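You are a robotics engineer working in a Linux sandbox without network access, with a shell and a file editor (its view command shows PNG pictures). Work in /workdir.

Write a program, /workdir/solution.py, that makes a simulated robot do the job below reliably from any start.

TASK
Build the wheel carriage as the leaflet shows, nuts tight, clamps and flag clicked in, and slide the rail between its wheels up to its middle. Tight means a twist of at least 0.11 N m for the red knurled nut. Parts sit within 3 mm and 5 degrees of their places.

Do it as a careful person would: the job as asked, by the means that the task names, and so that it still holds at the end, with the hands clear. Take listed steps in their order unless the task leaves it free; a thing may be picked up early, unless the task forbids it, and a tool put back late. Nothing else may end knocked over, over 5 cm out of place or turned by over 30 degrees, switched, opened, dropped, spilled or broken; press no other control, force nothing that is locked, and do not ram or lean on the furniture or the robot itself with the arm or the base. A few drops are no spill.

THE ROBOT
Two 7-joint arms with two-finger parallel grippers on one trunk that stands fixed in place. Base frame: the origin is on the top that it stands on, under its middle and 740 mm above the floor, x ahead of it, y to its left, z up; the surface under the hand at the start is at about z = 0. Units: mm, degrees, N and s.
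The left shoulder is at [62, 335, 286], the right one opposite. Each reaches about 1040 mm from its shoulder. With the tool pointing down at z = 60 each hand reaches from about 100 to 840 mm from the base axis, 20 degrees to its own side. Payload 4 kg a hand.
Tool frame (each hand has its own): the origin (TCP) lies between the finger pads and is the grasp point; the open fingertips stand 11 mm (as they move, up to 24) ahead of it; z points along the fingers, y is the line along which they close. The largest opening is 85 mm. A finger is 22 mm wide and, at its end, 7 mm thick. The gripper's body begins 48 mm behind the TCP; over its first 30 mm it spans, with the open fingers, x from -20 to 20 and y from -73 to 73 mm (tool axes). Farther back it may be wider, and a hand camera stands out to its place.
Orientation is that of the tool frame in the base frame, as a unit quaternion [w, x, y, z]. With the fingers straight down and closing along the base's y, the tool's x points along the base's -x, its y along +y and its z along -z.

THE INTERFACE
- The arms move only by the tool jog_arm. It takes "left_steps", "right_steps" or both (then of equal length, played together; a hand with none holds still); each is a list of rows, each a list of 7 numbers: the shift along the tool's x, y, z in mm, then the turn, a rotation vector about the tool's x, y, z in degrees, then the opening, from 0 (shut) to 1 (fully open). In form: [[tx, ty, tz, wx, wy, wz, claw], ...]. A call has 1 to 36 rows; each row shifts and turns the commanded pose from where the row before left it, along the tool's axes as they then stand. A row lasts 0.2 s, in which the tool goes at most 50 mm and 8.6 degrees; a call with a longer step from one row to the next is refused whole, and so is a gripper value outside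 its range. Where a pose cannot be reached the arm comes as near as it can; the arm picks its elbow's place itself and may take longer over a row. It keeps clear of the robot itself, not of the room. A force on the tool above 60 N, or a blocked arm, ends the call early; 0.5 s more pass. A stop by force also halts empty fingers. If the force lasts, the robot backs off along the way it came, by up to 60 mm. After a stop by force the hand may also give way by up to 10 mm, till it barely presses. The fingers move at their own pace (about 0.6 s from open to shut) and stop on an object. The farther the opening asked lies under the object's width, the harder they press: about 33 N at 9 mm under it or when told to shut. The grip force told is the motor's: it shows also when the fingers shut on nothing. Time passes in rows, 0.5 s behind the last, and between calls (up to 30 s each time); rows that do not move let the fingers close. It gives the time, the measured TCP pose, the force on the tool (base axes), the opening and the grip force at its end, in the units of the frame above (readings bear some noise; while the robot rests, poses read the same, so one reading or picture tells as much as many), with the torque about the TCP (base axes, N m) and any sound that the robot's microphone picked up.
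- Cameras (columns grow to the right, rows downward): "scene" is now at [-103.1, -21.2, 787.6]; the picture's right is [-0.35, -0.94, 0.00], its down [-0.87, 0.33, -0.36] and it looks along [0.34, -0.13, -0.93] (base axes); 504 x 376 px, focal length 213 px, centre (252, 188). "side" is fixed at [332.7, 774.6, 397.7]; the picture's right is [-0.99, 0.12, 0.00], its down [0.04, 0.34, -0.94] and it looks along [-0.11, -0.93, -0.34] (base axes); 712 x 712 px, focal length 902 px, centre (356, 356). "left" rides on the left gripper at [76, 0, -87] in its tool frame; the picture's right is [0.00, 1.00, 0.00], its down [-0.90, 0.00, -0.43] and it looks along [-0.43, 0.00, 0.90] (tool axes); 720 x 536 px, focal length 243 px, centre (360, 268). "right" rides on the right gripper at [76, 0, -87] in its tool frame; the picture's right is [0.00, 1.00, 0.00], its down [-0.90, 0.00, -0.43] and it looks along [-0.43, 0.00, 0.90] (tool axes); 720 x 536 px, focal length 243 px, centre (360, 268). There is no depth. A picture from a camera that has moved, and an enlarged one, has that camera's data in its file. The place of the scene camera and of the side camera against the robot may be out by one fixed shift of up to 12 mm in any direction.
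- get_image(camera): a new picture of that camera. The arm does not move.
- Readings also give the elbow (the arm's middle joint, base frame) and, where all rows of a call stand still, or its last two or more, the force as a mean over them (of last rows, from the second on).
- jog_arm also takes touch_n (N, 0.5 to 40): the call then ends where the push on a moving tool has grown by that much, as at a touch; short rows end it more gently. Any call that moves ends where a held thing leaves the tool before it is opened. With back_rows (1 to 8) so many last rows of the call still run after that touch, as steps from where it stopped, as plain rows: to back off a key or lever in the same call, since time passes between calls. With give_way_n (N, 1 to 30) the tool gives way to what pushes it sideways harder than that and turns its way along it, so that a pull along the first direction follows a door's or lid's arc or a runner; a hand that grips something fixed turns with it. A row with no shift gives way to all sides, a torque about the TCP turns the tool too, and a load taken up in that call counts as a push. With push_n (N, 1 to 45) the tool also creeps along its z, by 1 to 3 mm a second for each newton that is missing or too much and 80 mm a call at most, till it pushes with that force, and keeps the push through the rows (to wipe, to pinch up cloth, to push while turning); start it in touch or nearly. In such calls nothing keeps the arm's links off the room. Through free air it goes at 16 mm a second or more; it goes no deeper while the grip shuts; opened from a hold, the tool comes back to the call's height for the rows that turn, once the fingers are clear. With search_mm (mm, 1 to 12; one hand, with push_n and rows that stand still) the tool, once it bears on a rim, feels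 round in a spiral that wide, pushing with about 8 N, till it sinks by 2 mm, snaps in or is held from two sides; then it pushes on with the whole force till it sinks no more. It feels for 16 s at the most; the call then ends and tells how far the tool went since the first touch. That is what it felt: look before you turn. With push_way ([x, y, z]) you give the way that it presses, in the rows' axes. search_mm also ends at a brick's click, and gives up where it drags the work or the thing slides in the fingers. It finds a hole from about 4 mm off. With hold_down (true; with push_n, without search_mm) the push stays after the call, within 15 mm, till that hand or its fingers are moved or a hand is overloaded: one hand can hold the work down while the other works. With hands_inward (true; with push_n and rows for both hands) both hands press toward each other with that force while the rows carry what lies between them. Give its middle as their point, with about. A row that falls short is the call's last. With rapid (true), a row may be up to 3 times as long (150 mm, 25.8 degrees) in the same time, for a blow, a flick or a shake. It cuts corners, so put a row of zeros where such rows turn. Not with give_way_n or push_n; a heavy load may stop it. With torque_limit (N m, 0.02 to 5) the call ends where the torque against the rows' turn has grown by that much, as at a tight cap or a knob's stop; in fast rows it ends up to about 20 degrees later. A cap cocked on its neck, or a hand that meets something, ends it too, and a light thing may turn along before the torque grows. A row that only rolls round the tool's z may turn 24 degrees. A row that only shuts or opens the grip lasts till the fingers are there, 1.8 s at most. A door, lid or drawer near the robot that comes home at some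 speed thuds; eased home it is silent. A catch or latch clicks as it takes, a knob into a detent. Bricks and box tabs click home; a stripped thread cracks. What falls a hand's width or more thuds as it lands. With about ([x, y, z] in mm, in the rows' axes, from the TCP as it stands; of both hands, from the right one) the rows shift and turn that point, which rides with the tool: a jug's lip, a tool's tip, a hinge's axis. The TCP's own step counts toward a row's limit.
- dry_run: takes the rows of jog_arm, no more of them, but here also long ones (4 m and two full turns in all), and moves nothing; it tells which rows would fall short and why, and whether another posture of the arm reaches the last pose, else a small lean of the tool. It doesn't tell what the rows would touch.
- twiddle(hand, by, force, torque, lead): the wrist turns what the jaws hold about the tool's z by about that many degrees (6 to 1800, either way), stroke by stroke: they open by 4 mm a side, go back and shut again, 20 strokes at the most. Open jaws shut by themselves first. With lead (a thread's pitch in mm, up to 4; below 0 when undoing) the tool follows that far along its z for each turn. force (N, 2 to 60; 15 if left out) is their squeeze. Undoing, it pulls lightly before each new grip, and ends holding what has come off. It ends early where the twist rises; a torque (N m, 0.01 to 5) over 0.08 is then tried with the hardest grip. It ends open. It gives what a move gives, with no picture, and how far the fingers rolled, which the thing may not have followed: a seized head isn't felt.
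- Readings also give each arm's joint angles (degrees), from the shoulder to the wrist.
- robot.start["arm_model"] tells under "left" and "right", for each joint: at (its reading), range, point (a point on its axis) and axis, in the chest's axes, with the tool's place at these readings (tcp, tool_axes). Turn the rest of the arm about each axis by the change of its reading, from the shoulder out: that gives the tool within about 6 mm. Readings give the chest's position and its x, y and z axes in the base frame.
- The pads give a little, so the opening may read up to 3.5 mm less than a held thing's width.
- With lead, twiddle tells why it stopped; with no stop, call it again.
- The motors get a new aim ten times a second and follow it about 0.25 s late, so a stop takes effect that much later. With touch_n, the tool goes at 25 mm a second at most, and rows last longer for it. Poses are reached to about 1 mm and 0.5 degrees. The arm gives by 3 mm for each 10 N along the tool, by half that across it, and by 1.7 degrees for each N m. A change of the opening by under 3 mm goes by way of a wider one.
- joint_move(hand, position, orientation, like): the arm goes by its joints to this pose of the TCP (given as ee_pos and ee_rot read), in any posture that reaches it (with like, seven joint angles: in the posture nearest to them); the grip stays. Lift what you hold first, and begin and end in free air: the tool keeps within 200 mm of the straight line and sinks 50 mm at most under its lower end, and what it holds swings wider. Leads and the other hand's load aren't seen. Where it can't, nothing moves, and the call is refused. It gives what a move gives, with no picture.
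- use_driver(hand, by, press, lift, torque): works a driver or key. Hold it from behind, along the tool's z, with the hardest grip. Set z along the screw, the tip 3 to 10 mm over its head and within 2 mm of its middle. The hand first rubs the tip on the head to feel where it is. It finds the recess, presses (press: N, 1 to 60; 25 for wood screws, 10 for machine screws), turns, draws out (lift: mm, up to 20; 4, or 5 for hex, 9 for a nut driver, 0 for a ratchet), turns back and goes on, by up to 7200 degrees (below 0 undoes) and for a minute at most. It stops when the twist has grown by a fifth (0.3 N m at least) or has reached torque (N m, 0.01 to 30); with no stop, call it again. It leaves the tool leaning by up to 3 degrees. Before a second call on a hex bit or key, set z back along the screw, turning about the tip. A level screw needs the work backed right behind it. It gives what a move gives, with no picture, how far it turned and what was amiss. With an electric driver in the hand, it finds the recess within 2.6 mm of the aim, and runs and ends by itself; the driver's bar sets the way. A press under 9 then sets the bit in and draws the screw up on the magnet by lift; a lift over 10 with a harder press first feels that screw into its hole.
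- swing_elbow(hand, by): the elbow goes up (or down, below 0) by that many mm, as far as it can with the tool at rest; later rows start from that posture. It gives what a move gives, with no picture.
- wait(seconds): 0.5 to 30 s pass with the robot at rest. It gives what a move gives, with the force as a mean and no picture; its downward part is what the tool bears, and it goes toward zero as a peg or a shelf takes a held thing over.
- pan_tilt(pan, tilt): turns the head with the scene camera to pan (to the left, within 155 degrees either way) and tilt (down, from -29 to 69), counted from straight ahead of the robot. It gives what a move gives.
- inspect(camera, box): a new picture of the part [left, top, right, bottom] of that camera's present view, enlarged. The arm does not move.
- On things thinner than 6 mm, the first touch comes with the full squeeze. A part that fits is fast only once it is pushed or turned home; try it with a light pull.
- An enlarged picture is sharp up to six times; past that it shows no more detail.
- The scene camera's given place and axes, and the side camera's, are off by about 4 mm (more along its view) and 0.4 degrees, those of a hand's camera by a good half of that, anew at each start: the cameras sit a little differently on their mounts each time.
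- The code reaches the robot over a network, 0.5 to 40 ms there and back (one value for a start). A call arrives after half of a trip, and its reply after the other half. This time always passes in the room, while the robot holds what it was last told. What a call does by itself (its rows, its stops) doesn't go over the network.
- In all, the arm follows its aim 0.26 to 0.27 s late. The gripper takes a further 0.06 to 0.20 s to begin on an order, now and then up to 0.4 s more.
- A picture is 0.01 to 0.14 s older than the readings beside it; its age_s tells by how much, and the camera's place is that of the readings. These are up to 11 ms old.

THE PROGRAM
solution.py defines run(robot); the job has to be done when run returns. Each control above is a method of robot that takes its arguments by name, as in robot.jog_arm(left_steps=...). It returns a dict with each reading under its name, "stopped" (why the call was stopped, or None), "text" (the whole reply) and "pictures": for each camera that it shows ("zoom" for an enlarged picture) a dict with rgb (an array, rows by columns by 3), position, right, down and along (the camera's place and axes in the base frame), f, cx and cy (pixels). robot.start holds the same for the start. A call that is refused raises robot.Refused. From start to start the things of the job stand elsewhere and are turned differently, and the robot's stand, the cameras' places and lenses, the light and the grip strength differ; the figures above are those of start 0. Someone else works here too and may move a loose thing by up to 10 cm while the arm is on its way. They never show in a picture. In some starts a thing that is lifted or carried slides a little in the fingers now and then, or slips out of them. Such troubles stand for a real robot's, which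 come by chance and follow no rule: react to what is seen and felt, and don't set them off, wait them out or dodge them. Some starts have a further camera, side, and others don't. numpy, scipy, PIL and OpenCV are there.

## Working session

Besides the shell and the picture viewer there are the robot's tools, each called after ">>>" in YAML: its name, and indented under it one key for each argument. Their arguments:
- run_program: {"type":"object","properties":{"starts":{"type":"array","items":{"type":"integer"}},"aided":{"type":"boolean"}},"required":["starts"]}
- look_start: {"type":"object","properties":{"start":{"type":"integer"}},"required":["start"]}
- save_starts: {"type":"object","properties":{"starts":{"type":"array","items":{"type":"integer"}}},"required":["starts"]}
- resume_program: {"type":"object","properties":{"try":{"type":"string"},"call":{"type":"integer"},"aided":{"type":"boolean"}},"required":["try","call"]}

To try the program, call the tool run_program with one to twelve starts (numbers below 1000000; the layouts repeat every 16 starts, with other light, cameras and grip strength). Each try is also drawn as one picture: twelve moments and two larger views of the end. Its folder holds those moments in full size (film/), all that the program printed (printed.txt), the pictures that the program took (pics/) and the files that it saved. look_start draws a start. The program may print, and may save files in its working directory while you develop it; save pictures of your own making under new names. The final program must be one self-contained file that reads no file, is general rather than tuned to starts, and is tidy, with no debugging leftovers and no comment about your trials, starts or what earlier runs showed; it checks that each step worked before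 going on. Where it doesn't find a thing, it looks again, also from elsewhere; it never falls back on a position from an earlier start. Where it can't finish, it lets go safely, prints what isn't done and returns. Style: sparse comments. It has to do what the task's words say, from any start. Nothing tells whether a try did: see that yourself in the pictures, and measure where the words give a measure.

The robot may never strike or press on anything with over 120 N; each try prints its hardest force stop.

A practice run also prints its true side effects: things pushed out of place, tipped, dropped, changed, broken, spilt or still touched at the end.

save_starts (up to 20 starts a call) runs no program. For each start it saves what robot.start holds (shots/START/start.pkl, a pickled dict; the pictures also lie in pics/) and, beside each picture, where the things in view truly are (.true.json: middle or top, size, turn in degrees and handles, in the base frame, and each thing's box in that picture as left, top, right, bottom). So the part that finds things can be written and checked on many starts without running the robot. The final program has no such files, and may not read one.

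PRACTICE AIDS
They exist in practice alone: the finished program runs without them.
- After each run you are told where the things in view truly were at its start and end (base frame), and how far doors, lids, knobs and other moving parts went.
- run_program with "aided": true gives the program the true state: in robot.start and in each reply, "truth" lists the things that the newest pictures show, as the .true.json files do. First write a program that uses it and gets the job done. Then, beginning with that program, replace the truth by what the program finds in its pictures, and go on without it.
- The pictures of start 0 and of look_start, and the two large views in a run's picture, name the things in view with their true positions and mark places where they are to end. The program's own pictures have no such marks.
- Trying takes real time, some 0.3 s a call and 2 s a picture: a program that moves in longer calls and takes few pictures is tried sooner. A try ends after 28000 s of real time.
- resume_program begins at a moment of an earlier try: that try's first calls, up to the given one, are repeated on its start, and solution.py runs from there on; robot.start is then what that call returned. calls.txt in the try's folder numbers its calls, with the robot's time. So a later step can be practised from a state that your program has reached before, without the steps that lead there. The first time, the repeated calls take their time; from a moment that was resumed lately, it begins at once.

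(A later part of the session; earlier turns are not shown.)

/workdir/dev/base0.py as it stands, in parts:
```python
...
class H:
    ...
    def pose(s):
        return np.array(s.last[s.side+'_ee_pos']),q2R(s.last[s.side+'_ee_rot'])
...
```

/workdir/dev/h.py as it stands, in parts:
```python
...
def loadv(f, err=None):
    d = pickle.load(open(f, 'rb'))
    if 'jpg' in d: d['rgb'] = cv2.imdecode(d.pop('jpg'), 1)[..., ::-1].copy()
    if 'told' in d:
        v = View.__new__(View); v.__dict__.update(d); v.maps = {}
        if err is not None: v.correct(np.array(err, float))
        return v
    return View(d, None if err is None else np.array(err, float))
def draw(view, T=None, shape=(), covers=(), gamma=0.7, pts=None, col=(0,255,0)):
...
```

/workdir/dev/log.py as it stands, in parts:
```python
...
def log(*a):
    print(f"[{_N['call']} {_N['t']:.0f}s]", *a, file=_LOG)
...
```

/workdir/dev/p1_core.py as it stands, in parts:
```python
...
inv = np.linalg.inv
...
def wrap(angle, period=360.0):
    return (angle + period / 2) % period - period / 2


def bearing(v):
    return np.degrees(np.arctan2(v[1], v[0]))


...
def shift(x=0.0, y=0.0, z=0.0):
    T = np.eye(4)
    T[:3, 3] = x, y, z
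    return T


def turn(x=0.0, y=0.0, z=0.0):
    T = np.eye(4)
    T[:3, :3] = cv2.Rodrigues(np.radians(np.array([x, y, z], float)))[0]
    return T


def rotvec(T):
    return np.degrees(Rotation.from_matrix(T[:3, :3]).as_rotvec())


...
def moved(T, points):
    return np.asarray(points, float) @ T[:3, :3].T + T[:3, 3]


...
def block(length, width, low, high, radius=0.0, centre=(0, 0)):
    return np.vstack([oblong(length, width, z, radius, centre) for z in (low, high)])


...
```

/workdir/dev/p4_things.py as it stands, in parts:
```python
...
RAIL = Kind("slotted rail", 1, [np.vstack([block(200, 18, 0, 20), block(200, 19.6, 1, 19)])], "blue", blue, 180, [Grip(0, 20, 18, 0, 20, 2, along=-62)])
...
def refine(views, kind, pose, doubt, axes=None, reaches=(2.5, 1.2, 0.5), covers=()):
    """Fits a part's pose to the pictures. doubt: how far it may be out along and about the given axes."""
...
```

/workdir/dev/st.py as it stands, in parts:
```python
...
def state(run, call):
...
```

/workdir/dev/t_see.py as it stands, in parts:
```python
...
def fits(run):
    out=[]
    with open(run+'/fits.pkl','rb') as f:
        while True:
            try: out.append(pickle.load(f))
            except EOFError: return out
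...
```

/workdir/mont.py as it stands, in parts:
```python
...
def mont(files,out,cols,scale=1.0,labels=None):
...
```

```bash
cd /workdir && cat dev/p5* dev/p3*
```

```text
# ---------------------------------------------------------------- getting about

Option = collections.namedtuple("Option", "price arm poses opening part hold grip", defaults=[None] * 4)


def bolt_shapes(lows):
    return [lathe((2.55, low), (2.55, BOLT_TIP - 1), (1.55, BOLT_TIP), corners=16, centre=b)
            for b, low in zip(BOLTS, lows) if low < BOLT_TIP]


def shortage(have, want):
    return np.maximum(want - have, 0) / want


class Cell:
    """The two arms, what stands round them, and how they get about. One arm works while the other is parked."""

    def __init__(self, robot):
        self.robot = robot
        self.arms = [Arm(robot, "right"), Arm(robot, "left")]
        self.trunk, self.furniture = trunk(self.arms), []
        self.things, self.held = [], None
        self.wanted = {kind: kind.count for kind in KINDS}
        self.jig, self.fixtures, self.carriage_height = None, [], 68

    def known(self, only=None):
        """The loose parts: the likeliest of those seen. Where two kinds claim a spot, the plainer one has it."""
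        chosen = []
        for kind in KINDS:
            free = [thing for thing in self.things if thing.kind is kind and not any(thing.meets(other) for other in chosen)]
            chosen += sorted(free, key=lambda thing: -thing.score)[:self.wanted[kind]]
        return [thing for thing in chosen if only in (None, thing.kind)]

    def surroundings(self, but=None):
        loose = [thing.solid for thing in self.known() if thing is not but and thing is not self.held]
        return [*self.trunk, *self.furniture, *self.fixtures, Solid(self.jig, 124, 100, 5.5), *loose]

    def solids(self, but=None):
        """Everything that stands in the way, with the carriage as one block."""
        return [*self.surroundings(but), Solid(self.jig, 92, 70, self.carriage_height)]

    def shape(self, arm):
        hand = hand_shape(round(max(arm.opening, arm.width)))
        if self.held is None or arm is not self.arm:
            return hand
        points = moved(inv(self.held.hold), self.held.kind.skin)
        return np.vstack([hand, np.c_[points, np.zeros(len(points))]])

    def routes(self, arm, goal, least):
        """Ways to a pose on which the hand stays clear, the lowest first."""
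        start, solids, shape = arm.aim, self.solids(), self.shape(arm)
        wanted = min(15, gaps(solids, [start, goal], shape).min() - 3)
        for via in ([], [self.jig[:3, 3]]):
            for height in [h for h in (0, 115, 150, 200, 260, 340, 400) if h >= least]:
                a, b = (arm.within_reach(raised(T, height - T[2, 3])) if height > T[2, 3] else T for T in (start, goal))
                middle = [arm.within_reach(downward([*p[:2], max(height, 150)], bearing(p - arm.shoulder))) for p in via]
                poses = arm.steps(start, a, 30) + [a] if a is not start else []
                for p, q in itertools.pairwise([a, *middle, b]):
                    poses += arm.sweep(p, q)
                poses += [b] + arm.steps(b, goal, 30) if b is not goal else []
                halves = [arm.steps(p, q, 20)[0] for p, q in itertools.pairwise([start, *poses])]
                if gaps(solids, poses + halves, shape).min() >= wanted:
                    yield poses

    def elbow_room(self, arm, joints):
        return gaps(self.furniture, [shift()], arm.links(joints))[0]

    def first_leg(self, arm, poses):
        """The part of a way that can be gone before the elbow has to be lifted. None if lifting would not do."""
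        def fine(joints):
            return arm.leeway(joints) > 2 and self.elbow_room(arm, joints) >= room and abs(joints[2]) < twist

        room, twist = min(25, self.elbow_room(arm, arm.joints) - 3), max(50, abs(arm.joints[2]) + 10)
        joints, lifts = arm.joints, []
        for k, (last, T) in enumerate(itertools.pairwise([arm.aim, *poses])):
            joints = arm.track(joints, T)
            if not fine(joints):
                joints = arm.track(arm.posture(last)[0], T)
                lifts.append(k)
                if not fine(joints) or len(lifts) > 3:
                    return None
        return poses[:max(lifts[0] - 3, 0)] if lifts else poses

    def right_elbow(self, arm, swing=True):
        """Brings the elbow up: by a move of the joints at a height where there is room for it, else by a swing."""
        solids, shape = self.solids(), self.shape(arm)
        for height in (190, 280, 400):
            top = arm.within_reach(raised(arm.aim, max(height - arm.aim[2, 3], 0)))
            rise = arm.steps(arm.aim, top, 30)
            line = np.linspace(functools.reduce(arm.track, rise, arm.joints), arm.posture(top)[0], 12)
            if (arm.leeway(line[0]) > 0 and gaps(solids, rise, shape).min() > min(10, gaps(solids, [arm.aim], shape)[0] - 3)
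                    and gaps(solids, [arm.chain(joints)[2] for joints in line], shape).min() > 25
                    and min(self.elbow_room(arm, joints) for joints in line) > min(15, self.elbow_room(arm, arm.joints) - 3)
                    and not arm.follow(rise) and arm.jump(top)):
                return
        if swing:
            arm.swing_elbow()

    def go(self, goal, then=(), arm=None):
        """Takes an arm to a pose from which it can go on through the poses then. False if there is no way."""
        arm, heights = arm or self.arm, [0, 150, 260]
        if abs(arm.joints[2]) > 35:
            self.right_elbow(arm)
        for _ in range(6):
            ways = (poses[:-1] + arm.steps([arm.aim, *poses][-2], goal, 12, 4) for poses in self.routes(arm, goal, heights[0]))
            way, leg = next(((way, leg) for way in ways if (leg := self.first_leg(arm, way)) is not None), (None, None))
            if way is None:
                return False
            if leg and not arm.can_follow(leg):
                del heights[0]
                if not heights:
                    return False
                continue
            arm.parked = False
            if leg and (stopped := arm.follow(leg, 1)):
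                raise Trouble(f"the {arm.side} arm was stopped on its way: {stopped}")
            if leg is way:
                arm.settle(1.5)
                return not then or arm.can_follow(list(then))
            self.right_elbow(arm)
        return False

    def unfold(self, arm):
        """An arm that stands bent the other way round is brought into the usual posture."""
        if arm.joints[1] < 0 and abs(wrap(arm.joints[0] - arm.posture(arm.pose)[0][0])) > 90:
            arm.line(raised(arm.aim, 400 - arm.aim[2, 3]))
            self.right_elbow(arm)

    def park(self, arm):
        if arm.parked:
            return
        spots = [downward([*(arm.shoulder + 230 * heading(a))[:2], 400], a) for a in arm.sign * np.array([80, 55, 30, 0, -25, -45, -60])]
        room = gaps(self.furniture, spots, hand_shape(85))
        if not any(self.go(spots[k], arm=arm) for k in np.argsort(-room, kind="stable") if room[k] > 15):
            raise Trouble(f"the {arm.side} arm finds no way to its rest")
        if abs(arm.joints[2]) > 12:
            self.right_elbow(arm, swing=False)
        arm.parked = True

    def use(self, arm):
        if arm is not self.arm:
            self.park(self.arm)
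            self.arm = arm

    def usable(self):
        return [self.arm] if self.held else [arm for arm in self.arms if arm.carriage is not None]

    def effort(self, arm, poses, change=2.5):
        """A price for working through these poses, or None if the arm cannot."""
        margin = min(arm.posture(T)[1] for T in poses)
        if margin < 0:
            return None
        turning = abs(wrap(bearing(poses[0][:2, 0]) - bearing(arm.aim[:2, 0])))
        return 2 * shortage(margin, 25) + (turning / 400 if arm is self.arm else change)

    def take_best(self, options):
        """Goes to the first pose of the cheapest option that is within reach."""
        for _ in range(10):
            if not options:
                break
            best = min(options, key=lambda option: option.price)
            self.use(best.arm)
            best.arm.opening = best.opening or best.arm.opening
            if self.go(best.poses[0], best.poses[1:]):
                return best

            def likeness(other):
                return (other.arm is best.arm) * (0.3 + 3 * np.exp(-norm(rotvec(inv(other.poses[0]) @ best.poses[0])) / 25))

            options = [other._replace(price=other.price + likeness(other)) for other in options if other is not best]
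        return None

    def view_from(self, point, distance, yaw=None, aside=40.0, arms=None):
        """Brings a hand camera to bear on a point, from the side of yaw if that can be."""
        options = []
        for arm in arms or self.usable():
            outward = bearing(point - arm.shoulder)
            poses = [(abs(swing) / 25 + (0 if yaw is None else abs(wrap(a - yaw)) / 25),
                      shift(*point) @ turn(*swing * heading(outward + 90)) @ downward([0, 0, 0], a) @ shift(-aside, 0, -distance))
                     for a in (yaw or 0) + np.arange(0, 360, 30) for swing in (0, -12, 12, -25, 25, -38)]
            poses = [(price + effort, T) for price, T in poses if (effort := self.effort(arm, [T])) is not None]
            if poses:
                room = gaps(self.solids(), [T for _, T in poses], self.shape(arm))
                options += [Option(price + 3 * shortage(gap, 25), arm, [T]) for (price, T), gap in zip(poses, room) if gap > 5]
        return self.take_best(options) is not None

    def find_workplace(self):
        picture = self.robot.start["pictures"]["scene"]
        for pan in (-25, 25, 0, None):
            view = View(picture)
            self.jig = find_jig(view, np.array([400, 0]), (340, 600), 4)
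            self.furniture = None if self.jig is None else find_furniture(view, self.jig)
            if self.furniture:
                return
            if pan is not None:
                for arm in self.arms:
                    arm.follow(arm.sweep(arm.aim, arm.within_reach(at(arm.aim, [*(arm.aim[:2, 3] + arm.shoulder[:2]) / 2, 480]))))
                self.robot.pan_tilt(pan=pan, tilt=65)
                picture = self.robot.get_image(camera="scene")["pictures"]["scene"]
        raise Trouble("the jig and the leaflet are not to be seen")

    def calibrate(self, arm):
        """Finds the jig and how the arm's camera sits, from pictures taken round the jig."""
        views, outward = [], bearing(self.jig[:3, 3] - arm.shoulder)
        for yaw, distance, aside in ((110, 135, 60), (35, 110, 15), (-35, 135, 60), (-110, 110, 15)):
            if self.view_from(self.jig[:3, 3] + 20 * UP, distance, outward + arm.sign * -yaw, aside, [arm]):
                views.append(arm.look(self.jig[:3, 3] + 15 * UP, 200))
                if len(views) == 1:
                    seen = find_jig(views[0], self.jig[:2, 3], (110, 110), 1.5)
                    self.jig = self.jig if seen is None else seen
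        if len(views) < 3:
            return False

        def adjust(x):
            for view in views:
                view.correct(x[3:])

        fits = [fit_edges(views, [([JIG_BASE], "grey"), (bolt_shapes([16] * 3), "light")], lambda x: level(x[0], x[1], 0, x[2]),
                          [*self.jig[:2, 3], bearing(self.jig[:2, 0]) + flip, *np.zeros(6)], [5, 2.5, 1, 0.5],
                          lambda x: np.r_[x[3:6] / 5, x[6:] / 0.6], adjust=adjust) for flip in (0, 180)]
        x, share = max(fits, key=lambda fit: fit[1])
        if share < 0.5:
            return False
        arm.camera_error = x[3:]
        arm.bench = bench_tint(tints(views[0].rgb))
        arm.carriage = level(x[0], x[1], 0, x[2])
        self.jig = level(x[0], x[1], 0, wrap(x[2] + 90, 180) - 90)
        return True

# ---------------------------------------------------------------- the room

BOLTS = np.array([[0, -20.9], [22, 20.9], [-22, 20.9]])
BOLT_TIP = 64.0
JIG_BASE = block(123.4, 99.3, 1.8, 5.2, 4)
FAR = 40.0


class Solid:
    """A prism with round corners; its pose is that of the middle of its foot."""

    def __init__(self, pose, length, width, height, radius=0.0, berth=0.0):
        self.inverse, self.height, self.radius, self.berth = inv(pose), height, radius, berth
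        self.core = np.array([length, width]) / 2 - radius
        self.corners = moved(pose, block(length, width, 0, height, radius))
        self.low, self.high = self.corners.min(0) - FAR - berth, self.corners.max(0) + FAR + berth

    def gap(self, points, steep=1.0):
        p = moved(self.inverse, points)
        q = abs(p[..., :2]) - self.core
        side = norm(np.maximum(q, 0), axis=-1) + np.minimum(q.max(-1), 0) - self.radius
        return np.maximum(side, steep * (abs(p[..., 2] - self.height / 2) - self.height / 2)) - self.berth


def post(pose, radius, height, berth=0.0):
    return Solid(pose, 2 * radius, 2 * radius, height, radius, berth)


def gaps(solids, poses, shape, steep=1.0):
    """How far a shape stays from the solids and the bench at each pose. Gaps in height count steep times."""
    poses = np.array(poses)
    points = shape[:, :3] @ poses[:, :3, :3].transpose(0, 2, 1) + poses[:, None, :3, 3]
    gap = points[..., 2] * steep
    low, high = (points - shape[:, 3:]).min(1), (points + shape[:, 3:]).max(1)
    for solid in solids:
        near = np.all((high > solid.low) & (low < solid.high), 1)
        if near.any():
            gap[near] = np.minimum(gap[near], solid.gap(points[near], steep))
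    return np.minimum((gap - shape[:, 3]).min(1), FAR)


def trunk(arms):
    """The robot's mast and the columns of its arms."""
    return [post(shift(), 52, 42, 3), post(shift(), 42, 87, 4), Solid(shift(-25, 0, 86), 192, 52, 22, 0, 5),
            post(shift(-10, 0, 106) @ turn(y=-14.7), 18, 330, 15), post(shift(-100, 0, 400), 40, 450, 15),
            *(post(shift(*arm.shoulder[:2]), 52, 350, 12) for arm in arms)]


def stencil(length, width, yaw, step, size):
    return paint(np.zeros((size, size), np.float32), moved(turn(z=yaw), oblong(length, width, 0))[:, :2] / step + size / 2)


def find_jig(view, around, half, step):
    """The jig is a grey oblong with bare bench round it. Its y axis points away from the robot."""
    tint, shown = view.flat(shift(*around, 5), half, step)
    bench = bench_tint(tint[shown])
    grey = np.float32(shown & (tint[..., 1] < 0.5 * bench[1]) & (tint[..., 0] < bench[0]) & (tint[..., 2] < bench[2] - 0.1))
    wood = np.float32(~shown | (tint[..., 1] > 0.65 * bench[1]) & (tint[..., 2] > bench[2] - 0.7))
    size, best = int(120 / step) * 2 + 1, (0.0, None)
    for yaw in np.arange(-180, 0, step):
        inner = stencil(120, 96, yaw, step, size)
        ring = stencil(160, 136, yaw, step, size) - stencil(126, 102, yaw, step, size)
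        score = cv2.filter2D(grey, -1, inner / inner.sum()) * cv2.filter2D(wood, -1, ring / ring.sum())
        _, top, _, cell = cv2.minMaxLoc(score)
        if top > best[0]:
            best = top, level(*(around + (np.array(cell) - np.array(score.shape[::-1]) // 2) * step), 0, yaw)
    return best[1] if best[0] > 0.7 else None


def bench_edge(view, jig, distance, half, length):
    """The middle of a straight edge beyond the jig where the bench gives way to something pale."""
    step, best = 2.0, (0.0, None)
    for yaw in np.arange(-12, 12.1, 0.75):
        frame = jig @ level(0, distance, 0, yaw)
        tint, shown = view.flat(frame, half, step)
        limit = 0.65 * bench_tint(tint[shown])[1]
        pale, wood = np.float32(shown & (tint[..., 1] < limit) & (tint[..., 0] > -0.05)), np.float32(tint[..., 1] >= limit)
        edge = (np.roll(pale, -1, 0) + np.roll(pale, -5, 0)) * (np.roll(wood, 1, 0) + np.roll(wood, 4, 0)) / 4
        edge[:6] = edge[-6:] = 0
        _, top, _, cell = cv2.minMaxLoc(cv2.blur(edge, (int(length / step), 1), borderType=cv2.BORDER_CONSTANT))
        if top > best[0]:
            best = top, frame @ shift(*(np.array(cell) - np.array(edge.shape[::-1]) // 2) * step)
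    return best[1] if best[0] * length > 150 else None


def find_furniture(view, jig):
    """The leaflet on its stand and the wall behind it."""
    foot, wall = bench_edge(view, jig, 230, (440, 90), 420), bench_edge(view, jig, 430, (800, 100), 1600)
    if foot is None or wall is None:
        return None
    return [Solid(foot @ turn(x=-31) @ shift(y=100), 440, 200, 325, 0, 4), Solid(wall @ shift(y=100), 4000, 200, 1500, 0, 10)]
```

```bash
cd /workdir && ls; ls tries 2>/dev/null | tail -20; cat dev/h.py dev/st.py dev/log.py dev/trace.py dev/t_see.py
```

```text
dev
log.txt
mk.sh
mont.py
pics
runs
shots
solution.py
start0
v
"""dev helpers: exec the parts, load views, draw."""
import glob, pickle, sys, os
import numpy as np
os.chdir('/workdir')
for _f in sorted(glob.glob('dev/p[0-9]_*.py')): exec(compile(open(_f).read(), _f, 'exec'), globals())
sys.path.insert(0, '/workdir')
from mont import mont
from PIL import Image, ImageDraw
np.set_printoptions(precision=2, suppress=True, linewidth=200)
def loadv(f, err=None):
    d = pickle.load(open(f, 'rb'))
    if 'jpg' in d: d['rgb'] = cv2.imdecode(d.pop('jpg'), 1)[..., ::-1].copy()
    if 'told' in d:
        v = View.__new__(View); v.__dict__.update(d); v.maps = {}
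        if err is not None: v.correct(np.array(err, float))
        return v
    return View(d, None if err is None else np.array(err, float))
def draw(view, T=None, shape=(), covers=(), gamma=0.7, pts=None, col=(0,255,0)):
    im = (255*(view.rgb/255.)**gamma).astype(np.uint8).copy()
    for solids, cue in shape:
        p, n = outline(view, T, solids, covers)
        if len(p):
            for u in view.project(moved(T, p)): cv2.circle(im, (int(u[0]), int(u[1])), 0, col, -1)
    if pts is not None:
        for u in view.project(np.array(pts, float).reshape(-1,3)): cv2.circle(im, (int(u[0]), int(u[1])), 2, (255,0,255), -1)
    return Image.fromarray(im)
def tri(obs):
    A=np.zeros((3,3));b=np.zeros(3)
    for v,uv in obs:
        d=unit(v.camera[:3,:3]@np.r_[(np.array(uv)-v.centre)/v.f,1]);M=np.eye(3)-np.outer(d,d);A+=M;b+=M@v.eye
    return np.linalg.solve(A,b)
E0=[0.65,1.81,0.77,-0.11,-0.06,0.17]
exec(open('/workdir/dev/t_see.py').read().split("if __name__")[0]); exec(open('dev/fake.py').read())
def state(run, call):
    run=glob.glob('runs/*'+run)[0]; r=Fake(int(run.split('start')[1])%16); c=Builder(r)
    class U(pickle.Unpickler):
        def persistent_load(s,p): return r if p[0]=='robot' else globals()[p[1]] if p[0]=='cls' else byname[p[1]]
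    fresh=[a.__dict__ for a in c.arms]
    k,d=U(open(f'{run}/state{call}.pkl','rb')).load(); c.__dict__.update(d)
    for a,f in zip(c.arms,fresh): a.__dict__={**f,**a.__dict__}
    return c,fits(run)

# dev logging
import pickle as _pk, time as _time, os as _os, traceback as _tb
np.set_printoptions(precision=1, suppress=True, linewidth=200)
_LOG = open('log.txt', 'w', buffering=1)
_N = {'call': 0, 'pic': 0, 't': 0.0, 't0': _time.time()}
def log(*a):
    print(f"[{_N['call']} {_N['t']:.0f}s]", *a, file=_LOG)
def keep(name, view, **more):
    d = {k: v for k, v in view.__dict__.items() if k not in ('maps', 'rgb')}
    d['jpg'] = cv2.imencode('.png', view.rgb[..., ::-1])[1]; d.update(more)
    _pk.dump(d, open(name + '.pkl', 'wb'))
class Spy:
    def __init__(self, robot):
        self._r = robot; self.truth = None
    def __getattr__(self, name):
        f = getattr(self._r, name)
        if name in ('start', 'Refused'): return f
        def call(**k):
            _N['call'] += 1
            try: r = f(**k)
            except Exception as e:
                log('REFUSED', name, str(e)[:200]); raise
            _N['t'] = r.get('time_s', _N['t'])
            if r.get('truth'): self.truth = r['truth']['things'] if isinstance(r['truth'], dict) else r['truth']
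            t = r['text']
            if name == 'dry_run':
                if 'would fall short' in t: log('dry', list(k)[0], t[:260].replace('\n', ' '))
            else:
                extra = [l for l in t.split('\n') if l and not l.startswith(('left_', 'right_', 'chest', 'head', 'time_s', 'left joints', 'right joints'))]
                extra = [l for l in extra if "row's line" not in l]
                if extra and name not in ('inspect', 'get_image'): log(name, ' | '.join(extra)[:300])
            return r
        return call
def _traced(cls, name, after):
    f = getattr(cls, name)
    def g(self, *a, **k):
        r = f(self, *a, **k); after(self, r, *a, **k); return r
    setattr(cls, name, g)
def _pic(arm, view, *a, **k):
    _N['pic'] += 1; keep(f"v{_N['pic']:03d}", view, truth=arm.robot.truth, width=arm.width, side=arm.side, call=_N['call']); view.name = f"v{_N['pic']:03d}"
_traced(Arm, 'picture', _pic)
def ps(T):
    s, y = swing_and_yaw(T); return f"{T[:3,3]} yaw {y:.0f} swing {norm(s):.0f}"
def _go(cell, r, goal, then=(), arm=None):
    a = arm or cell.arm
    log('go', a.side, ps(goal), r, 'off', a.pose[:3,3]-goal[:3,3], 'J', a.joints.round().astype(int))
_traced(Cell, 'go', _go)

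# dev tracing
def _wrap(cls, name, before=None, after=None):
    f = getattr(cls, name)
    def g(self, *a, **k):
        s = before(self, *a, **k) if before else None
        r = f(self, *a, **k)
        if after: after(self, r, s, *a, **k)
        return r
    setattr(cls, name, g)
def _last(): return f"v{_N['pic']:03d}"
def _th(t): return f"{t.kind.name.split()[-1]} {t.middle} tilt {t.tilt:.0f} yaw {bearing(t.pose[:2,0]):.0f} sc {t.score:.2f}"
def _note(**k):
    with open('fits.pkl', 'ab') as f: _pk.dump(dict(view=_last(), **k), f)
_wrap(Handler, 'scan', after=lambda c, r, s, *a: log('scan', _last(), [len(c.known(k)) for k in KINDS]))
_wrap(Handler, 'examine', after=lambda c, r, s, t: (log('examine', _last(), r, _th(t)), _note(what='examine', kind=t.kind.name, pose=t.pose, ok=r)))
def _best(c, r, s, options):
    if r is None or r.hold is not None or r.part is not None:
        log('best', None if r is None else f"{r.arm.side} price {r.price:.1f} {ps(r.poses[-1])} open {r.opening}", 'of', len(options))
_wrap(Cell, 'take_best', after=_best)
def _hold(t): return f"{moved(inv(t.hold), t.kind.middle)} r {rotvec(inv(t.hold) @ turn(x=180))}"
_wrap(Handler, 'pick', after=lambda c, r, s, t, o: log('picked', _last(), t.kind.name, 'w', c.grasped, c.arm.width, 'hold', _hold(t)))
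def _ch(c, r, s, view):
    t = c.held; d = view.tool @ inv(t.hold) @ s @ inv(view.tool); p = moved(view.tool @ inv(s), t.kind.middle)
    log('hold', _last(), 'moved', (moved(d, p) - p) @ turn(z=bearing(view.tool[:2,1]))[:3,:3], f'{norm(rotvec(d)):.1f}deg', 'w', c.arm.width, 'shares', _S[:], 'pres %.2f' % presence(view, t.kind, view.tool @ inv(t.hold)))
    _note(what='hold', kind=t.kind.name, pose=view.tool @ inv(t.hold), old=view.tool @ inv(s))
_S = []
_fe = fit_edges
def fit_edges(*a, **k):
    r = _fe(*a, **k); _S.append(round(float(r[1]), 2)); return r
_wrap(Handler, 'check_hold', lambda c, v: (_S.clear(), c.held.hold)[1], _ch)
def _mc(c, r, s, view, by_plate):
    d = inv(s) @ c.arm.carriage; log('carriage', _last(), d[:2,3], f'{bearing(d[:2,0]):.1f}deg', _S[:]); _note(what='carriage', pose=c.arm.carriage, old=s, tops=list(c.tops), plate=by_plate)
_wrap(Builder, 'measure_carriage', lambda c, *a: (_S.clear(), c.arm.carriage)[1], _mc)
_wrap(Handler, 'lower', after=lambda c, r, s, pose, pace, force: log(f'lower to {pose[2,3]:.1f} f{force}: +{r:.1f}', 'side', (c.held.pose-pose)[:2,3], 'F', c.arm.force, 'STOP' if c.arm.reply['stopped'] else ''))
_wrap(Cell, 'calibrate', after=lambda c, r, s, a: log('calibrate', a.side, r, c.jig[:2,3], a.camera_error))
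_wrap(Arm, 'jump', after=lambda a, r, s, T: log('jump', a.side, r, s, a.joints.round()), before=lambda a, T: a.joints.round())
_wrap(Arm, 'swing_elbow', after=lambda a, r, s: log('SWING', a.side, a.joints.round()))
_wrap(Handler, 'back_off', before=lambda c: log('BACK OFF'))
_init = Trouble.__init__
def _ti(self, *a): _init(self, *a); log('TROUBLE', *a); _T.append(str(a[0])[-44:])
Trouble.__init__ = _ti; _T = []
_wrap(Builder, 'attempt', before=lambda c, step, *a: log('=====', step.__name__, *[getattr(x, 'name', x) for x in a if not isinstance(x, Arm)], f"real {_time.time()-_N['t0']:.0f}"))
def _save(c, step, *a):
    r = [x.reply for x in c.arms]
    for x in c.arms: x.reply = {'stopped': None}
    class P(_pk.Pickler):
        def persistent_id(self, o):
            if isinstance(o, Kind): return ('kind', o.name)
            if isinstance(o, Spy): return ('robot', 0)
            if isinstance(o, type) and o.__name__ in ('Arm', 'Thing', 'Solid', 'Grip'): return ('cls', o.__name__)
    with open(f"state{_N['call']}.pkl", 'wb') as f: P(f).dump((_N['step'], c.__dict__))
    _N['step'] += 1
    for x, y in zip(c.arms, r): x.reply = y
_N['step'] = 0
_wrap(Builder, 'attempt', before=_save)
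_run = run
def run(robot):
    try: _run(Spy(robot))
    except Exception:
        log(_tb.format_exc()); print(_tb.format_exc()[-500:])
    print(_N['call'], 'calls', round(_N['t']), 's; real', round(_time.time()-_N['t0']), _T[:8])
_wrap(Arm, 'load', after=lambda a, r, s: log('load', r, a.snapped))
_wrap(Builder, 'see_rail', after=lambda c, r, s: log('see rail', _last(), r[:3, 3], rotvec(r)))
_wrap(Builder, 'check_rail', lambda c: c.held.hold, lambda c, r, s: log('rail hold', _last(), (s @ inv(c.held.hold))[:3, 3], rotvec(s @ inv(c.held.hold))))
exec(open('/workdir/dev/h.py').read())
byname={k.name:k for k in KINDS}
def fits(run):
    out=[]
    with open(run+'/fits.pkl','rb') as f:
        while True:
            try: out.append(pickle.load(f))
            except EOFError: return out
def show(run,name,F=None,crop=None):
    v=loadv(f'{run}/{name}.pkl'); im=draw(v,gamma=.7)
    for d in (F or fits(run)):
        if d['view']!=name: continue
        v2=View.__new__(View); v2.__dict__.update(v.__dict__); v2.rgb=np.array(im)
        if d['what']=='carriage': im=draw(v2,raised(d['pose'],DECK) if d['plate'] else d['pose'],[(PLATE.solids,0),(PLATE.marks[0][1],0)] if d['plate'] else [(bolt_shapes(d['tops']),0)],gamma=1,col=(255,0,255))
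        else:
            k=byname[d['kind']]; im=draw(v2,d['pose'],[(k.solids,0)]+facing([v],k,d['pose']),gamma=1)
    return im
if __name__=='__main__':
    ims=[];lab=[]
    for a in sys.argv[3:]:
        if ':' in a: run,a=a.split(':'); run=glob.glob('runs/*'+run)[0] if '_' in run else sorted(glob.glob('runs/*start'+run))[-1]
        ims.append(show(run,f'v{int(a):03d}')); lab.append(run[5:]+' '+a)
    mont(ims,'v/a.png',int(sys.argv[1]),float(sys.argv[2]),labels=lab)
```

```bash
cd /workdir && ls runs | tail -12; for s in 60 57 62 53 54 58 50; do echo == $s; grep -A60 "===== slide_rail" runs/026_start$s/log.txt | grep -v " go " | cut -c1-170 | grep -v "jump\|best\|dry" ; done
```

```text
022_start43
023_start43
024_start43
025_start43
026_start50
026_start53
026_start54
026_start57
026_start58
026_start60
026_start61
026_start62
== 60
[635 1350s] ===== slide_rail real 1754
[638 1352s] examine v087 True rail [284.7 -40.7  10. ] tilt 0 yaw 140 sc 2.20
[645 1360s] picked v088 slotted rail w 19.8 19.8 hold [62.2 -0.  15.6] r [-0.   0.1  0. ]
[649 1364s] rail hold v089 [ 0.  -0.2 -0. ] [ 0.   0.  -0.2]
[650 1366s] lower to 21.0 f6: +-0.2 side [ 0.2 -0.3] F [ 0.2  1.  -0.2] 
[651 1367s] lower to 21.0 f6: +-0.6 side [ 0.2 -0.1] F [ 0.5 -0.6 -0.8] 
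[654 1379s] lower to 21.0 f7: +0.2 side [ 1.6 -0.7] F [-0.9 -0.9  1.1] 
[656 1382s] ===== centre_rail real 1809
[662 1392s] carriage v091 [0.2 0.9] -0.1deg [0.44]
[662 1392s] see rail v091 [ 3.4 -0.2 19.5] [-0.   0.1 -0.9]
[676 1414s] carriage v093 [0.  0.3] 0.1deg [0.65]
[676 1414s] see rail v093 [-0.7  0.9 22.8] [-0.  -1.5 -1.2]
[676 1414s] ===== g real 1835
[676 1414s] BACK OFF
[678 1416s] ===== park real 1836
== 57
[529 1206s] ===== slide_rail real 1710
[532 1208s] examine v077 True rail [ 351.9 -142.4   10. ] tilt 0 yaw 134 sc 2.22
[539 1216s] picked v078 slotted rail w 19.9 19.9 hold [62.7 -0.  15.8] r [0. 0. 0.]
[547 1228s] rail hold v079 [-0.  -0.1  0. ] [-0. -0.  0.]
[548 1231s] lower to 21.0 f6: +0.0 side [-0.1 -0.7] F [ 0.4 -0.2 -0.6] 
[549 1232s] lower to 21.0 f6: +0.0 side [-0.1 -0.6] F [ 0.5  0.1 -1.3] 
[552 1244s] lower to 21.0 f7: +1.0 side [-0.6  1. ] F [-1.9 -2.1 -1.1] 
[554 1246s] ===== centre_rail real 1770
[560 1256s] carriage v081 [-2.3 -0.8] 0.1deg [0.6]
[560 1256s] see rail v081 [ 4.1 -0.1 18.9] [ 0.   0.7 -0.2]
[575 1284s] carriage v083 [ 0.3 -0.1] 0.0deg [0.53]
[575 1284s] see rail v083 [ 0.1 -0.1 19.4] [ 0.  -3.4  0.7]
[575 1284s] ===== g real 1798
[575 1284s] BACK OFF
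[577 1286s] ===== park real 1799
== 62
[661 1346s] ===== slide_rail real 2090
[664 1348s] examine v080 True rail [360.9  29.3  10. ] tilt 0 yaw 90 sc 2.34
[671 1356s] picked v081 slotted rail w 20.1 20.1 hold [61.4  0.   6.5] r [-0.  11.3 -0. ]
[675 1360s] rail hold v082 [ 0.  -0.3  0. ] [-0.   0.  -0.1]
[676 1362s] lower to 21.0 f6: +0.1 side [-0.3  0. ] F [ 0.5  0.2 -0.5] 
[677 1363s] lower to 21.0 f6: +0.1 side [-0.3  0. ] F [ 0.2 -0.8 -0.2] 
[680 1375s] lower to 21.0 f7: +1.3 side [0.5 1.2] F [-2.9  0.1 -0.2] 
[682 1378s] ===== centre_rail real 2160
[688 1388s] carriage v084 [0.6 0.1] -0.9deg [0.53]
[688 1388s] see rail v084 [-3.4 -0.6 16.5] [ 0.   1.2 -0.6]
[688 1388s] TROUBLE the rail sits askew between the wheels
[688 1388s] BACK OFF
[696 1402s] carriage v086 [-0.3  0.1] -0.1deg [0.46]
[696 1402s] see rail v086 [-3.3 -0.6 16.3] [ 0.   1.3 -0.5]
[696 1402s] TROUBLE the rail sits askew between the wheels
[696 1402s] BACK OFF
[704 1416s] carriage v088 [0.1 0.1] 0.1deg [0.4]
[704 1416s] see rail v088 [-3.6 -0.1 17.7] [-0.  -0.3 -0.3]
[704 1416s] TROUBLE the rail sits askew between the wheels
[704 1416s] BACK OFF
[712 1430s] carriage v090 [-0.1 -0.3] -0.1deg [0.46]
[712 1430s] see rail v090 [-3.4 -0.5 15.8] [ 0.   1.3 -0.5]
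[712 1430s] TROUBLE the rail sits askew between the wheels
[712 1430s] BACK OFF
[720 1444s] carriage v092 [0.2 0.1] 0.1deg [0.5]
[720 1444s] see rail v092 [-3.4 -0.6 16.5] [ 0.   1.6 -0.5]
[720 1444s] TROUBLE the rail sits askew between the wheels
[720 1444s] BACK OFF
[728 1458s] carriage v094 [-0.   0.1] 0.0deg [0.5]
[728 1458s] see rail v094 [-3.3 -0.6 16.6] [-0.   1.2 -0.6]
[728 1458s] TROUBLE the rail sits askew between the wheels
[728 1458s] ===== g real 2224
[728 1458s] BACK OFF
[730 1460s] ===== park real 2225
== 53
[505 1167s] ===== slide_rail real 1640
[508 1169s] examine v072 True rail [360.2  62.4  10. ] tilt 0 yaw 99 sc 2.19
[515 1180s] picked v073 slotted rail w 20.2 20.2 hold [62.1 -0.  15.9] r [ 0.  -0.2 -0. ]
[523 1192s] rail hold v074 [ 0.  -0.2 -0. ] [-0.  -0.  -0.5]
[524 1194s] lower to 21.0 f6: +0.0 side [1.4 0.8] F [ 0.3 -0.8 -0.7] 
[525 1195s] lower to 21.0 f6: +0.4 side [-0.  -0.1] F [-0.8  0.5 -0.6] 
[528 1207s] lower to 21.0 f7: +1.0 side [-1.2  0.1] F [ 1.4  0.5 -3.4] 
[530 1209s] ===== centre_rail real 1695
[536 1219s] carriage v076 [-0.9 -0.4] -2.0deg [0.4]
[536 1219s] see rail v076 [ 2.9  0.5 20.9] [ 0.  -2.6  0.7]
[554 1248s] carriage v078 [ 0.2 -0. ] -0.3deg [0.48]
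[554 1248s] see rail v078 [ 0.5  0.3 18.6] [ 0.   0.9 -0.4]
[554 1248s] ===== g real 1723
[554 1248s] BACK OFF
[556 1250s] ===== park real 1724
== 54
[527 1181s] ===== slide_rail real 1593
[530 1183s] examine v079 True rail [ 415.1 -144.6   10. ] tilt 0 yaw 130 sc 2.10
[537 1191s] picked v080 slotted rail w 19.9 19.9 hold [62.9  0.  15.9] r [-0.  0.  0.]
[545 1203s] rail hold v081 [-0.   0.1  0. ] [ 0.   0.  -0.1]
[546 1205s] lower to 21.0 f6: +0.2 side [-0.  -0.3] F [ 0.  -0.3 -0.9] 
[547 1206s] lower to 21.0 f6: +0.2 side [0.2 0.8] F [-0.1  0.3 -0.7] 
[550 1218s] lower to 21.0 f7: +0.1 side [-0.5  0.7] F [ 0.5 -0.4 -0.8] 
[552 1221s] ===== centre_rail real 1643
[558 1231s] carriage v083 [-0.3  0.5] -1.2deg [0.52]
[558 1231s] see rail v083 [ 3.8  1.  23.3] [-0.  -1.1  0.3]
[575 1262s] carriage v085 [ 0.1 -0. ] 0.2deg [0.53]
[575 1262s] see rail v085 [-0.8 -0.  20.6] [ 0.  -3.4  0.8]
[575 1262s] ===== g real 1671
[575 1262s] BACK OFF
[577 1265s] ===== park real 1672
== 58
[523 1184s] ===== slide_rail real 1658
[526 1187s] examine v082 True rail [408.3 -55.   10. ] tilt 0 yaw 141 sc 2.36
[533 1200s] picked v083 slotted rail w 19.9 19.9 hold [62.  -0.  15.5] r [-0.   0.1 -0. ]
[537 1203s] rail hold v084 [ 0.   0.1 -0. ] [-0.  -0.   0.2]
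[538 1206s] lower to 21.0 f6: +0.6 side [ 0.3 -1. ] F [ 0.7  1.2 -0.8] 
[539 1207s] lower to 21.0 f6: +-0.5 side [-0.6 -0.7] F [ 0.1  0.2 -1.3] 
[542 1219s] lower to 21.0 f7: +-0.2 side [-0.  -0.8] F [ 1.8  0.8 -0.6] 
[544 1221s] ===== centre_rail real 1707
[550 1231s] carriage v086 [0.5 1. ] -0.3deg [0.73]
[550 1231s] see rail v086 [ 1.3 -1.2 19.9] [ 0.  -0.6  0.1]
[550 1231s] ===== g real 1713
[550 1231s] BACK OFF
[552 1233s] ===== park real 1714
== 50
[635 1315s] ===== slide_rail real 1782
[638 1317s] examine v081 True rail [400.1  46.2  10. ] tilt 0 yaw 99 sc 2.30
[645 1326s] picked v082 slotted rail w 20.0 20.0 hold [61.3 -0.  16.6] r [ 0.   0.3 -0. ]
[653 1338s] rail hold v083 [ 0.  -0.1  0. ] [0.  0.  0.2]
[654 1340s] lower to 21.0 f6: +-0.0 side [0.2 1.5] F [-0.3 -0.4 -1.7] 
[655 1341s] lower to 21.0 f6: +-0.4 side [0.2 0.2] F [ 0.2 -0.1 -0.8] 
[658 1354s] lower to 21.0 f7: +-0.1 side [0.8 0.3] F [ 0.2  0.5 -0.5] 
[660 1356s] ===== centre_rail real 1846
[670 1370s] carriage v085 [-0.8  0.5] 0.5deg [0.54]
[670 1370s] see rail v085 [ 0.6  0.5 18.6] [ 0.   0.3 -0.4]
[670 1370s] ===== g real 1855
[670 1370s] BACK OFF
[672 1373s] ===== park real 1855
```

```bash
cd /workdir && python3 dev/t_see.py 2 1.0 62:83 84 57:80 81 60:90 91 && ls runs/026_start62 | head -30; cat runs/026_start62/printed.txt | head
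```

```text
calls.txt
film
film.png
fits.pkl
log.txt
pics
printed.txt
solution.py
state0.pkl
state136.pkl
state158.pkl
state187.pkl
state241.pkl
state285.pkl
state307.pkl
state361.pkl
state383.pkl
state422.pkl
state444.pkl
state498.pkl
state505.pkl
state536.pkl
state543.pkl
state567.pkl
state574.pkl
state605.pkl
state634.pkl
state661.pkl
state682.pkl
state728.pkl
Stopped: the rail sits askew between the wheels. Not done: bring the rail to its middle.
735 calls 1473 s; real 2232 ['the rail sits askew between the wheels', 'the rail sits askew between the wheels', 'the rail sits askew between the wheels', 'the rail sits askew between the wheels', 'the rail sits askew between the wheels', 'the rail sits askew between the wheels']
```

View /workdir/v/a.png

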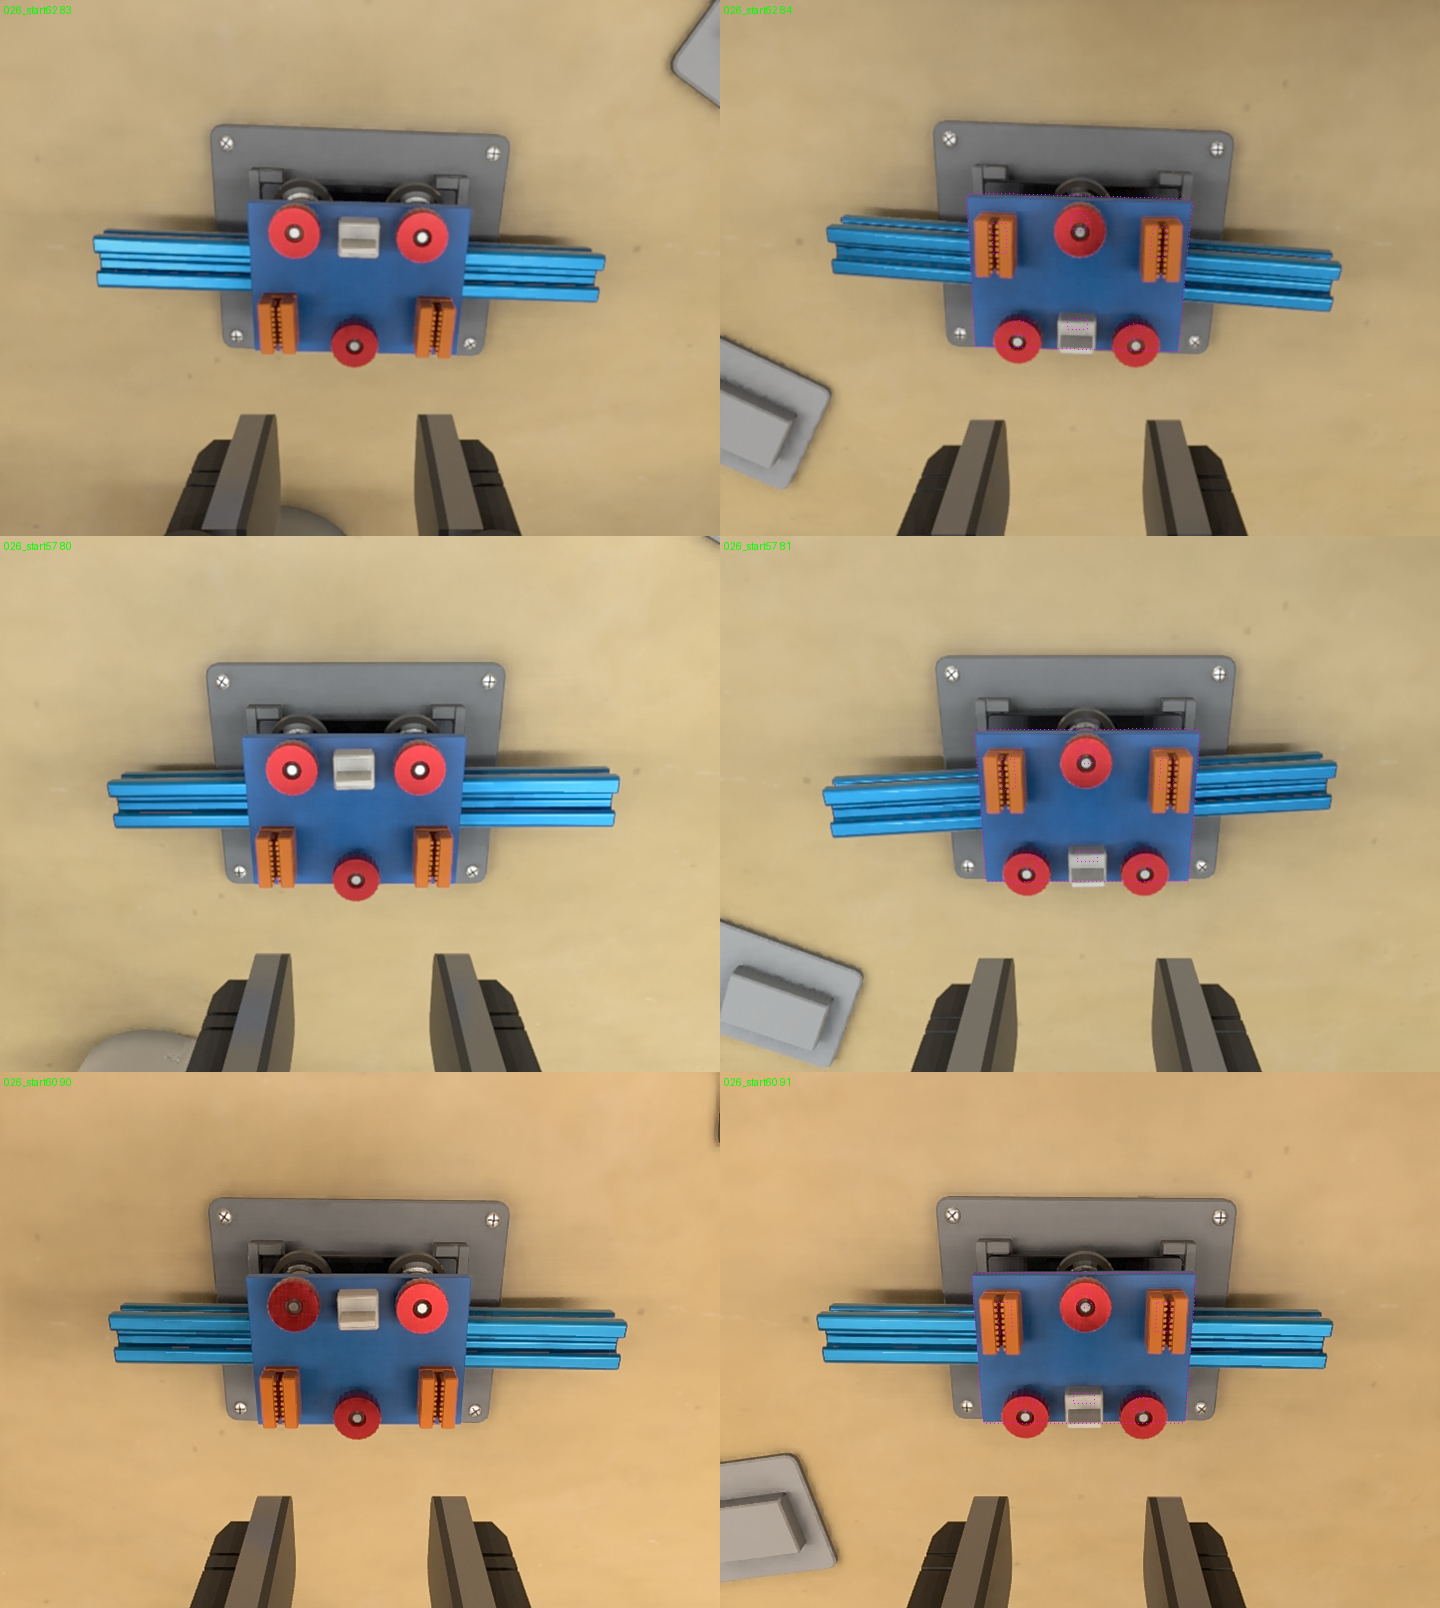

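```bash
cd /workdir && cat > dev/t_rail.py <<'EOF'
exec(open('/workdir/dev/t_see.py').read().split("if __name__")[0])
import time
def pairs(run):
    F=[d for d in fits(run) if d['what']=='carriage']
    names=[l.split()[4] for l in open(run+'/log.txt') if 'see rail' in l]
    for n in names:
        d=[d for d in F if d['view']==n][-1]
        yield n,[loadv(f"{run}/v{int(n[1:])-k:03d}.pkl") for k in (1,0)],d['old'],d['pose']
ims=[];lab=[]
for a in sys.argv[1:]:
    run=sorted(glob.glob('runs/*start'+a))[-1]
    for n,views,old,C in list(pairs(run))[:2]:
        t=time.time()
        cover=[moved(C, block(82, 60, 16, 52))]
        res=[refine(views,RAIL,C@shift(0,0,31)@turn(0,p,0)@shift(0,0,-10),[6,2,3,0,5,3],C,(6,4,2.5,1.2,0.5),cover) for p in (-4,0,4)]
        for sh,T in res: 
            r=inv(C)@T; print(a,n,'%.2f'%sh,moved(r,[0,0,10]),rotvec(r))
        print('  t',round(time.time()-t,1))
        sh,T=max(res,key=lambda r:r[0])
        for v in views: ims.append(draw(v,T,[(RAIL.solids,0)],cover,col=(255,0,0)).crop((60,130,660,370))); lab.append(a+n)
mont(ims,'v/a.png',2,1.3,labels=lab)
EOF
python3 dev/t_rail.py 62 57 60 53 54 58 50
```

```text
62 v084 0.48 [-0.94  0.49 28.84] [-0.06  4.01 -1.74]
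62 v084 0.47 [-0.96  0.5  28.84] [ 0.    4.01 -1.74]
62 v084 0.47 [-0.96  0.5  28.84] [ 0.06  4.01 -1.74]
  t 0.2
62 v086 0.49 [-0.81  0.54 28.72] [-0.06  4.04 -1.62]
62 v086 0.49 [-0.8   0.55 28.72] [ 0.    4.04 -1.62]
62 v086 0.49 [-0.8   0.55 28.72] [ 0.06  4.04 -1.63]
  t 0.2
57 v081 0.50 [ 1.15 -0.04 28.97] [ 0.06 -4.63  1.74]
57 v081 0.50 [ 1.15 -0.05 28.97] [-0.   -4.63  1.74]
57 v081 0.36 [ 0.01  1.56 33.32] [-0.03 -1.89  0.72]
  t 0.2
57 v083 0.49 [-3.13 -0.36 28.48] [ 0.03 -3.91  0.93]
57 v083 0.49 [-3.13 -0.36 28.48] [ 0.   -3.91  0.93]
57 v083 0.48 [-3.14 -0.36 28.48] [-0.03 -3.91  0.93]
  t 0.2
60 v091 0.59 [ 3.33 -0.19 29.55] [-0.03  0.13 -0.89]
60 v091 0.59 [ 3.33 -0.19 29.55] [-0.    0.13 -0.89]
60 v091 0.59 [ 3.33 -0.19 29.55] [ 0.03  0.13 -0.89]
  t 0.2
60 v093 0.57 [-0.39 -0.36 29.55] [-0.08  1.38 -2.25]
60 v093 0.57 [-0.39 -0.35 29.55] [ 0.    1.38 -2.25]
60 v093 0.57 [-0.39 -0.35 29.55] [ 0.08  1.38 -2.25]
  t 0.2
53 v076 0.49 [-0.26 -0.23 28.8 ] [ 0.04 -4.09  1.21]
53 v076 0.49 [-0.26 -0.23 28.8 ] [-0.   -4.09  1.21]
53 v076 0.49 [-0.26 -0.23 28.8 ] [-0.04 -4.09  1.21]
  t 0.2
53 v078 0.48 [-2.56  0.12 28.18] [ 0.05 -4.34  1.43]
53 v078 0.48 [-2.57  0.12 28.17] [ 0.   -4.34  1.43]
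53 v078 0.48 [-2.56  0.11 28.17] [-0.05 -4.34  1.43]
  t 0.2
54 v083 0.47 [-0.37 -0.35 29.4 ] [ 0.05 -4.42  1.41]
54 v083 0.47 [-0.36 -0.36 29.41] [-0.   -4.42  1.41]
54 v083 0.47 [-0.36 -0.37 29.4 ] [-0.05 -4.42  1.4 ]
  t 0.2
54 v085 0.46 [-4.21 -0.56 28.99] [ 0.04 -4.32  1.08]
54 v085 0.47 [-4.21 -0.56 28.99] [ 0.   -4.32  1.07]
54 v085 0.47 [-4.21 -0.57 28.99] [-0.04 -4.32  1.07]
  t 0.2
58 v086 0.52 [ 0.75 -1.24 29.83] [ 0.   -0.61  0.11]
58 v086 0.52 [ 0.75 -1.24 29.83] [ 0.   -0.61  0.11]
58 v086 0.52 [ 0.75 -1.24 29.83] [-0.   -0.61  0.11]
  t 0.2
50 v085 0.49 [ 0.98  0.5  28.65] [-0.02  0.34 -0.44]
50 v085 0.49 [ 0.98  0.51 28.65] [ 0.    0.34 -0.44]
50 v085 0.49 [ 0.98  0.51 28.65] [ 0.02  0.34 -0.44]
  t 0.2
```

```bash
cd /workdir
cat > /tmp/a.py <<'EOF'
exec(open('/workdir/dev/st.py').read())
for s,call in ((62,682),(57,554),(60,656),(53,530),(54,552),(58,544),(50,660)):
    c,F=state(f'026_start{s}',call)
    C=c.arm.carriage
    print(s,'seat yaw',round(bearing(c.built[-1].pose[:2,0])),'hand in carriage',moved(inv(C),c.arm.pose[:3,3]),'aim',moved(inv(C),c.arm.aim[:3,3]), c.arm.side, 'x',(inv(C)@c.arm.pose)[:3,0],'jig-C',(inv(c.jig)@C)[:2,3],round(wrap(bearing((inv(c.jig)@C)[:2,0]),180),1))
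EOF
python3 /tmp/a.py; python3 dev/t_see.py 3 0.7 62:82 57:79 60:89 53:74 54:81 58:84
```

```text
62 seat yaw 0 hand in carriage [-59.59   1.78  95.6 ] aim [-57.95   0.12  94.48] left x [ 0.98  0.   -0.2 ] jig-C [0.45 0.8 ] 1.4
57 seat yaw 180 hand in carriage [61.14  1.66 93.  ] aim [61.68 -0.16 91.81] right x [-1.  0.  0.] jig-C [1.52 1.28] 0.0
60 seat yaw 0 hand in carriage [-60.78   0.52  90.6 ] aim [-61.21  -0.02  91.76] left x [ 1.    0.   -0.01] jig-C [1.56 0.76] 0.5
53 seat yaw 180 hand in carriage [59.23 -2.26 92.4 ] aim [61.2   0.38 91.63] left x [-1.   -0.01  0.  ] jig-C [-0.08  0.13] 1.9
54 seat yaw 180 hand in carriage [59.43 -0.39 92.8 ] aim [61.85  0.19 91.91] right x [-1.   -0.01 -0.  ] jig-C [0.24 0.4 ] 1.3
58 seat yaw 0 hand in carriage [-59.95  -2.23  89.9 ] aim [-60.95   0.17  91.64] right x [ 1.   -0.01 -0.  ] jig-C [ 0.35 -0.37] 0.4
50 seat yaw 180 hand in carriage [60.96  0.32 94.  ] aim [60.26 -0.28 92.9 ] left x [-1.  0. -0.] jig-C [-0.13 -0.94] -0.0
```

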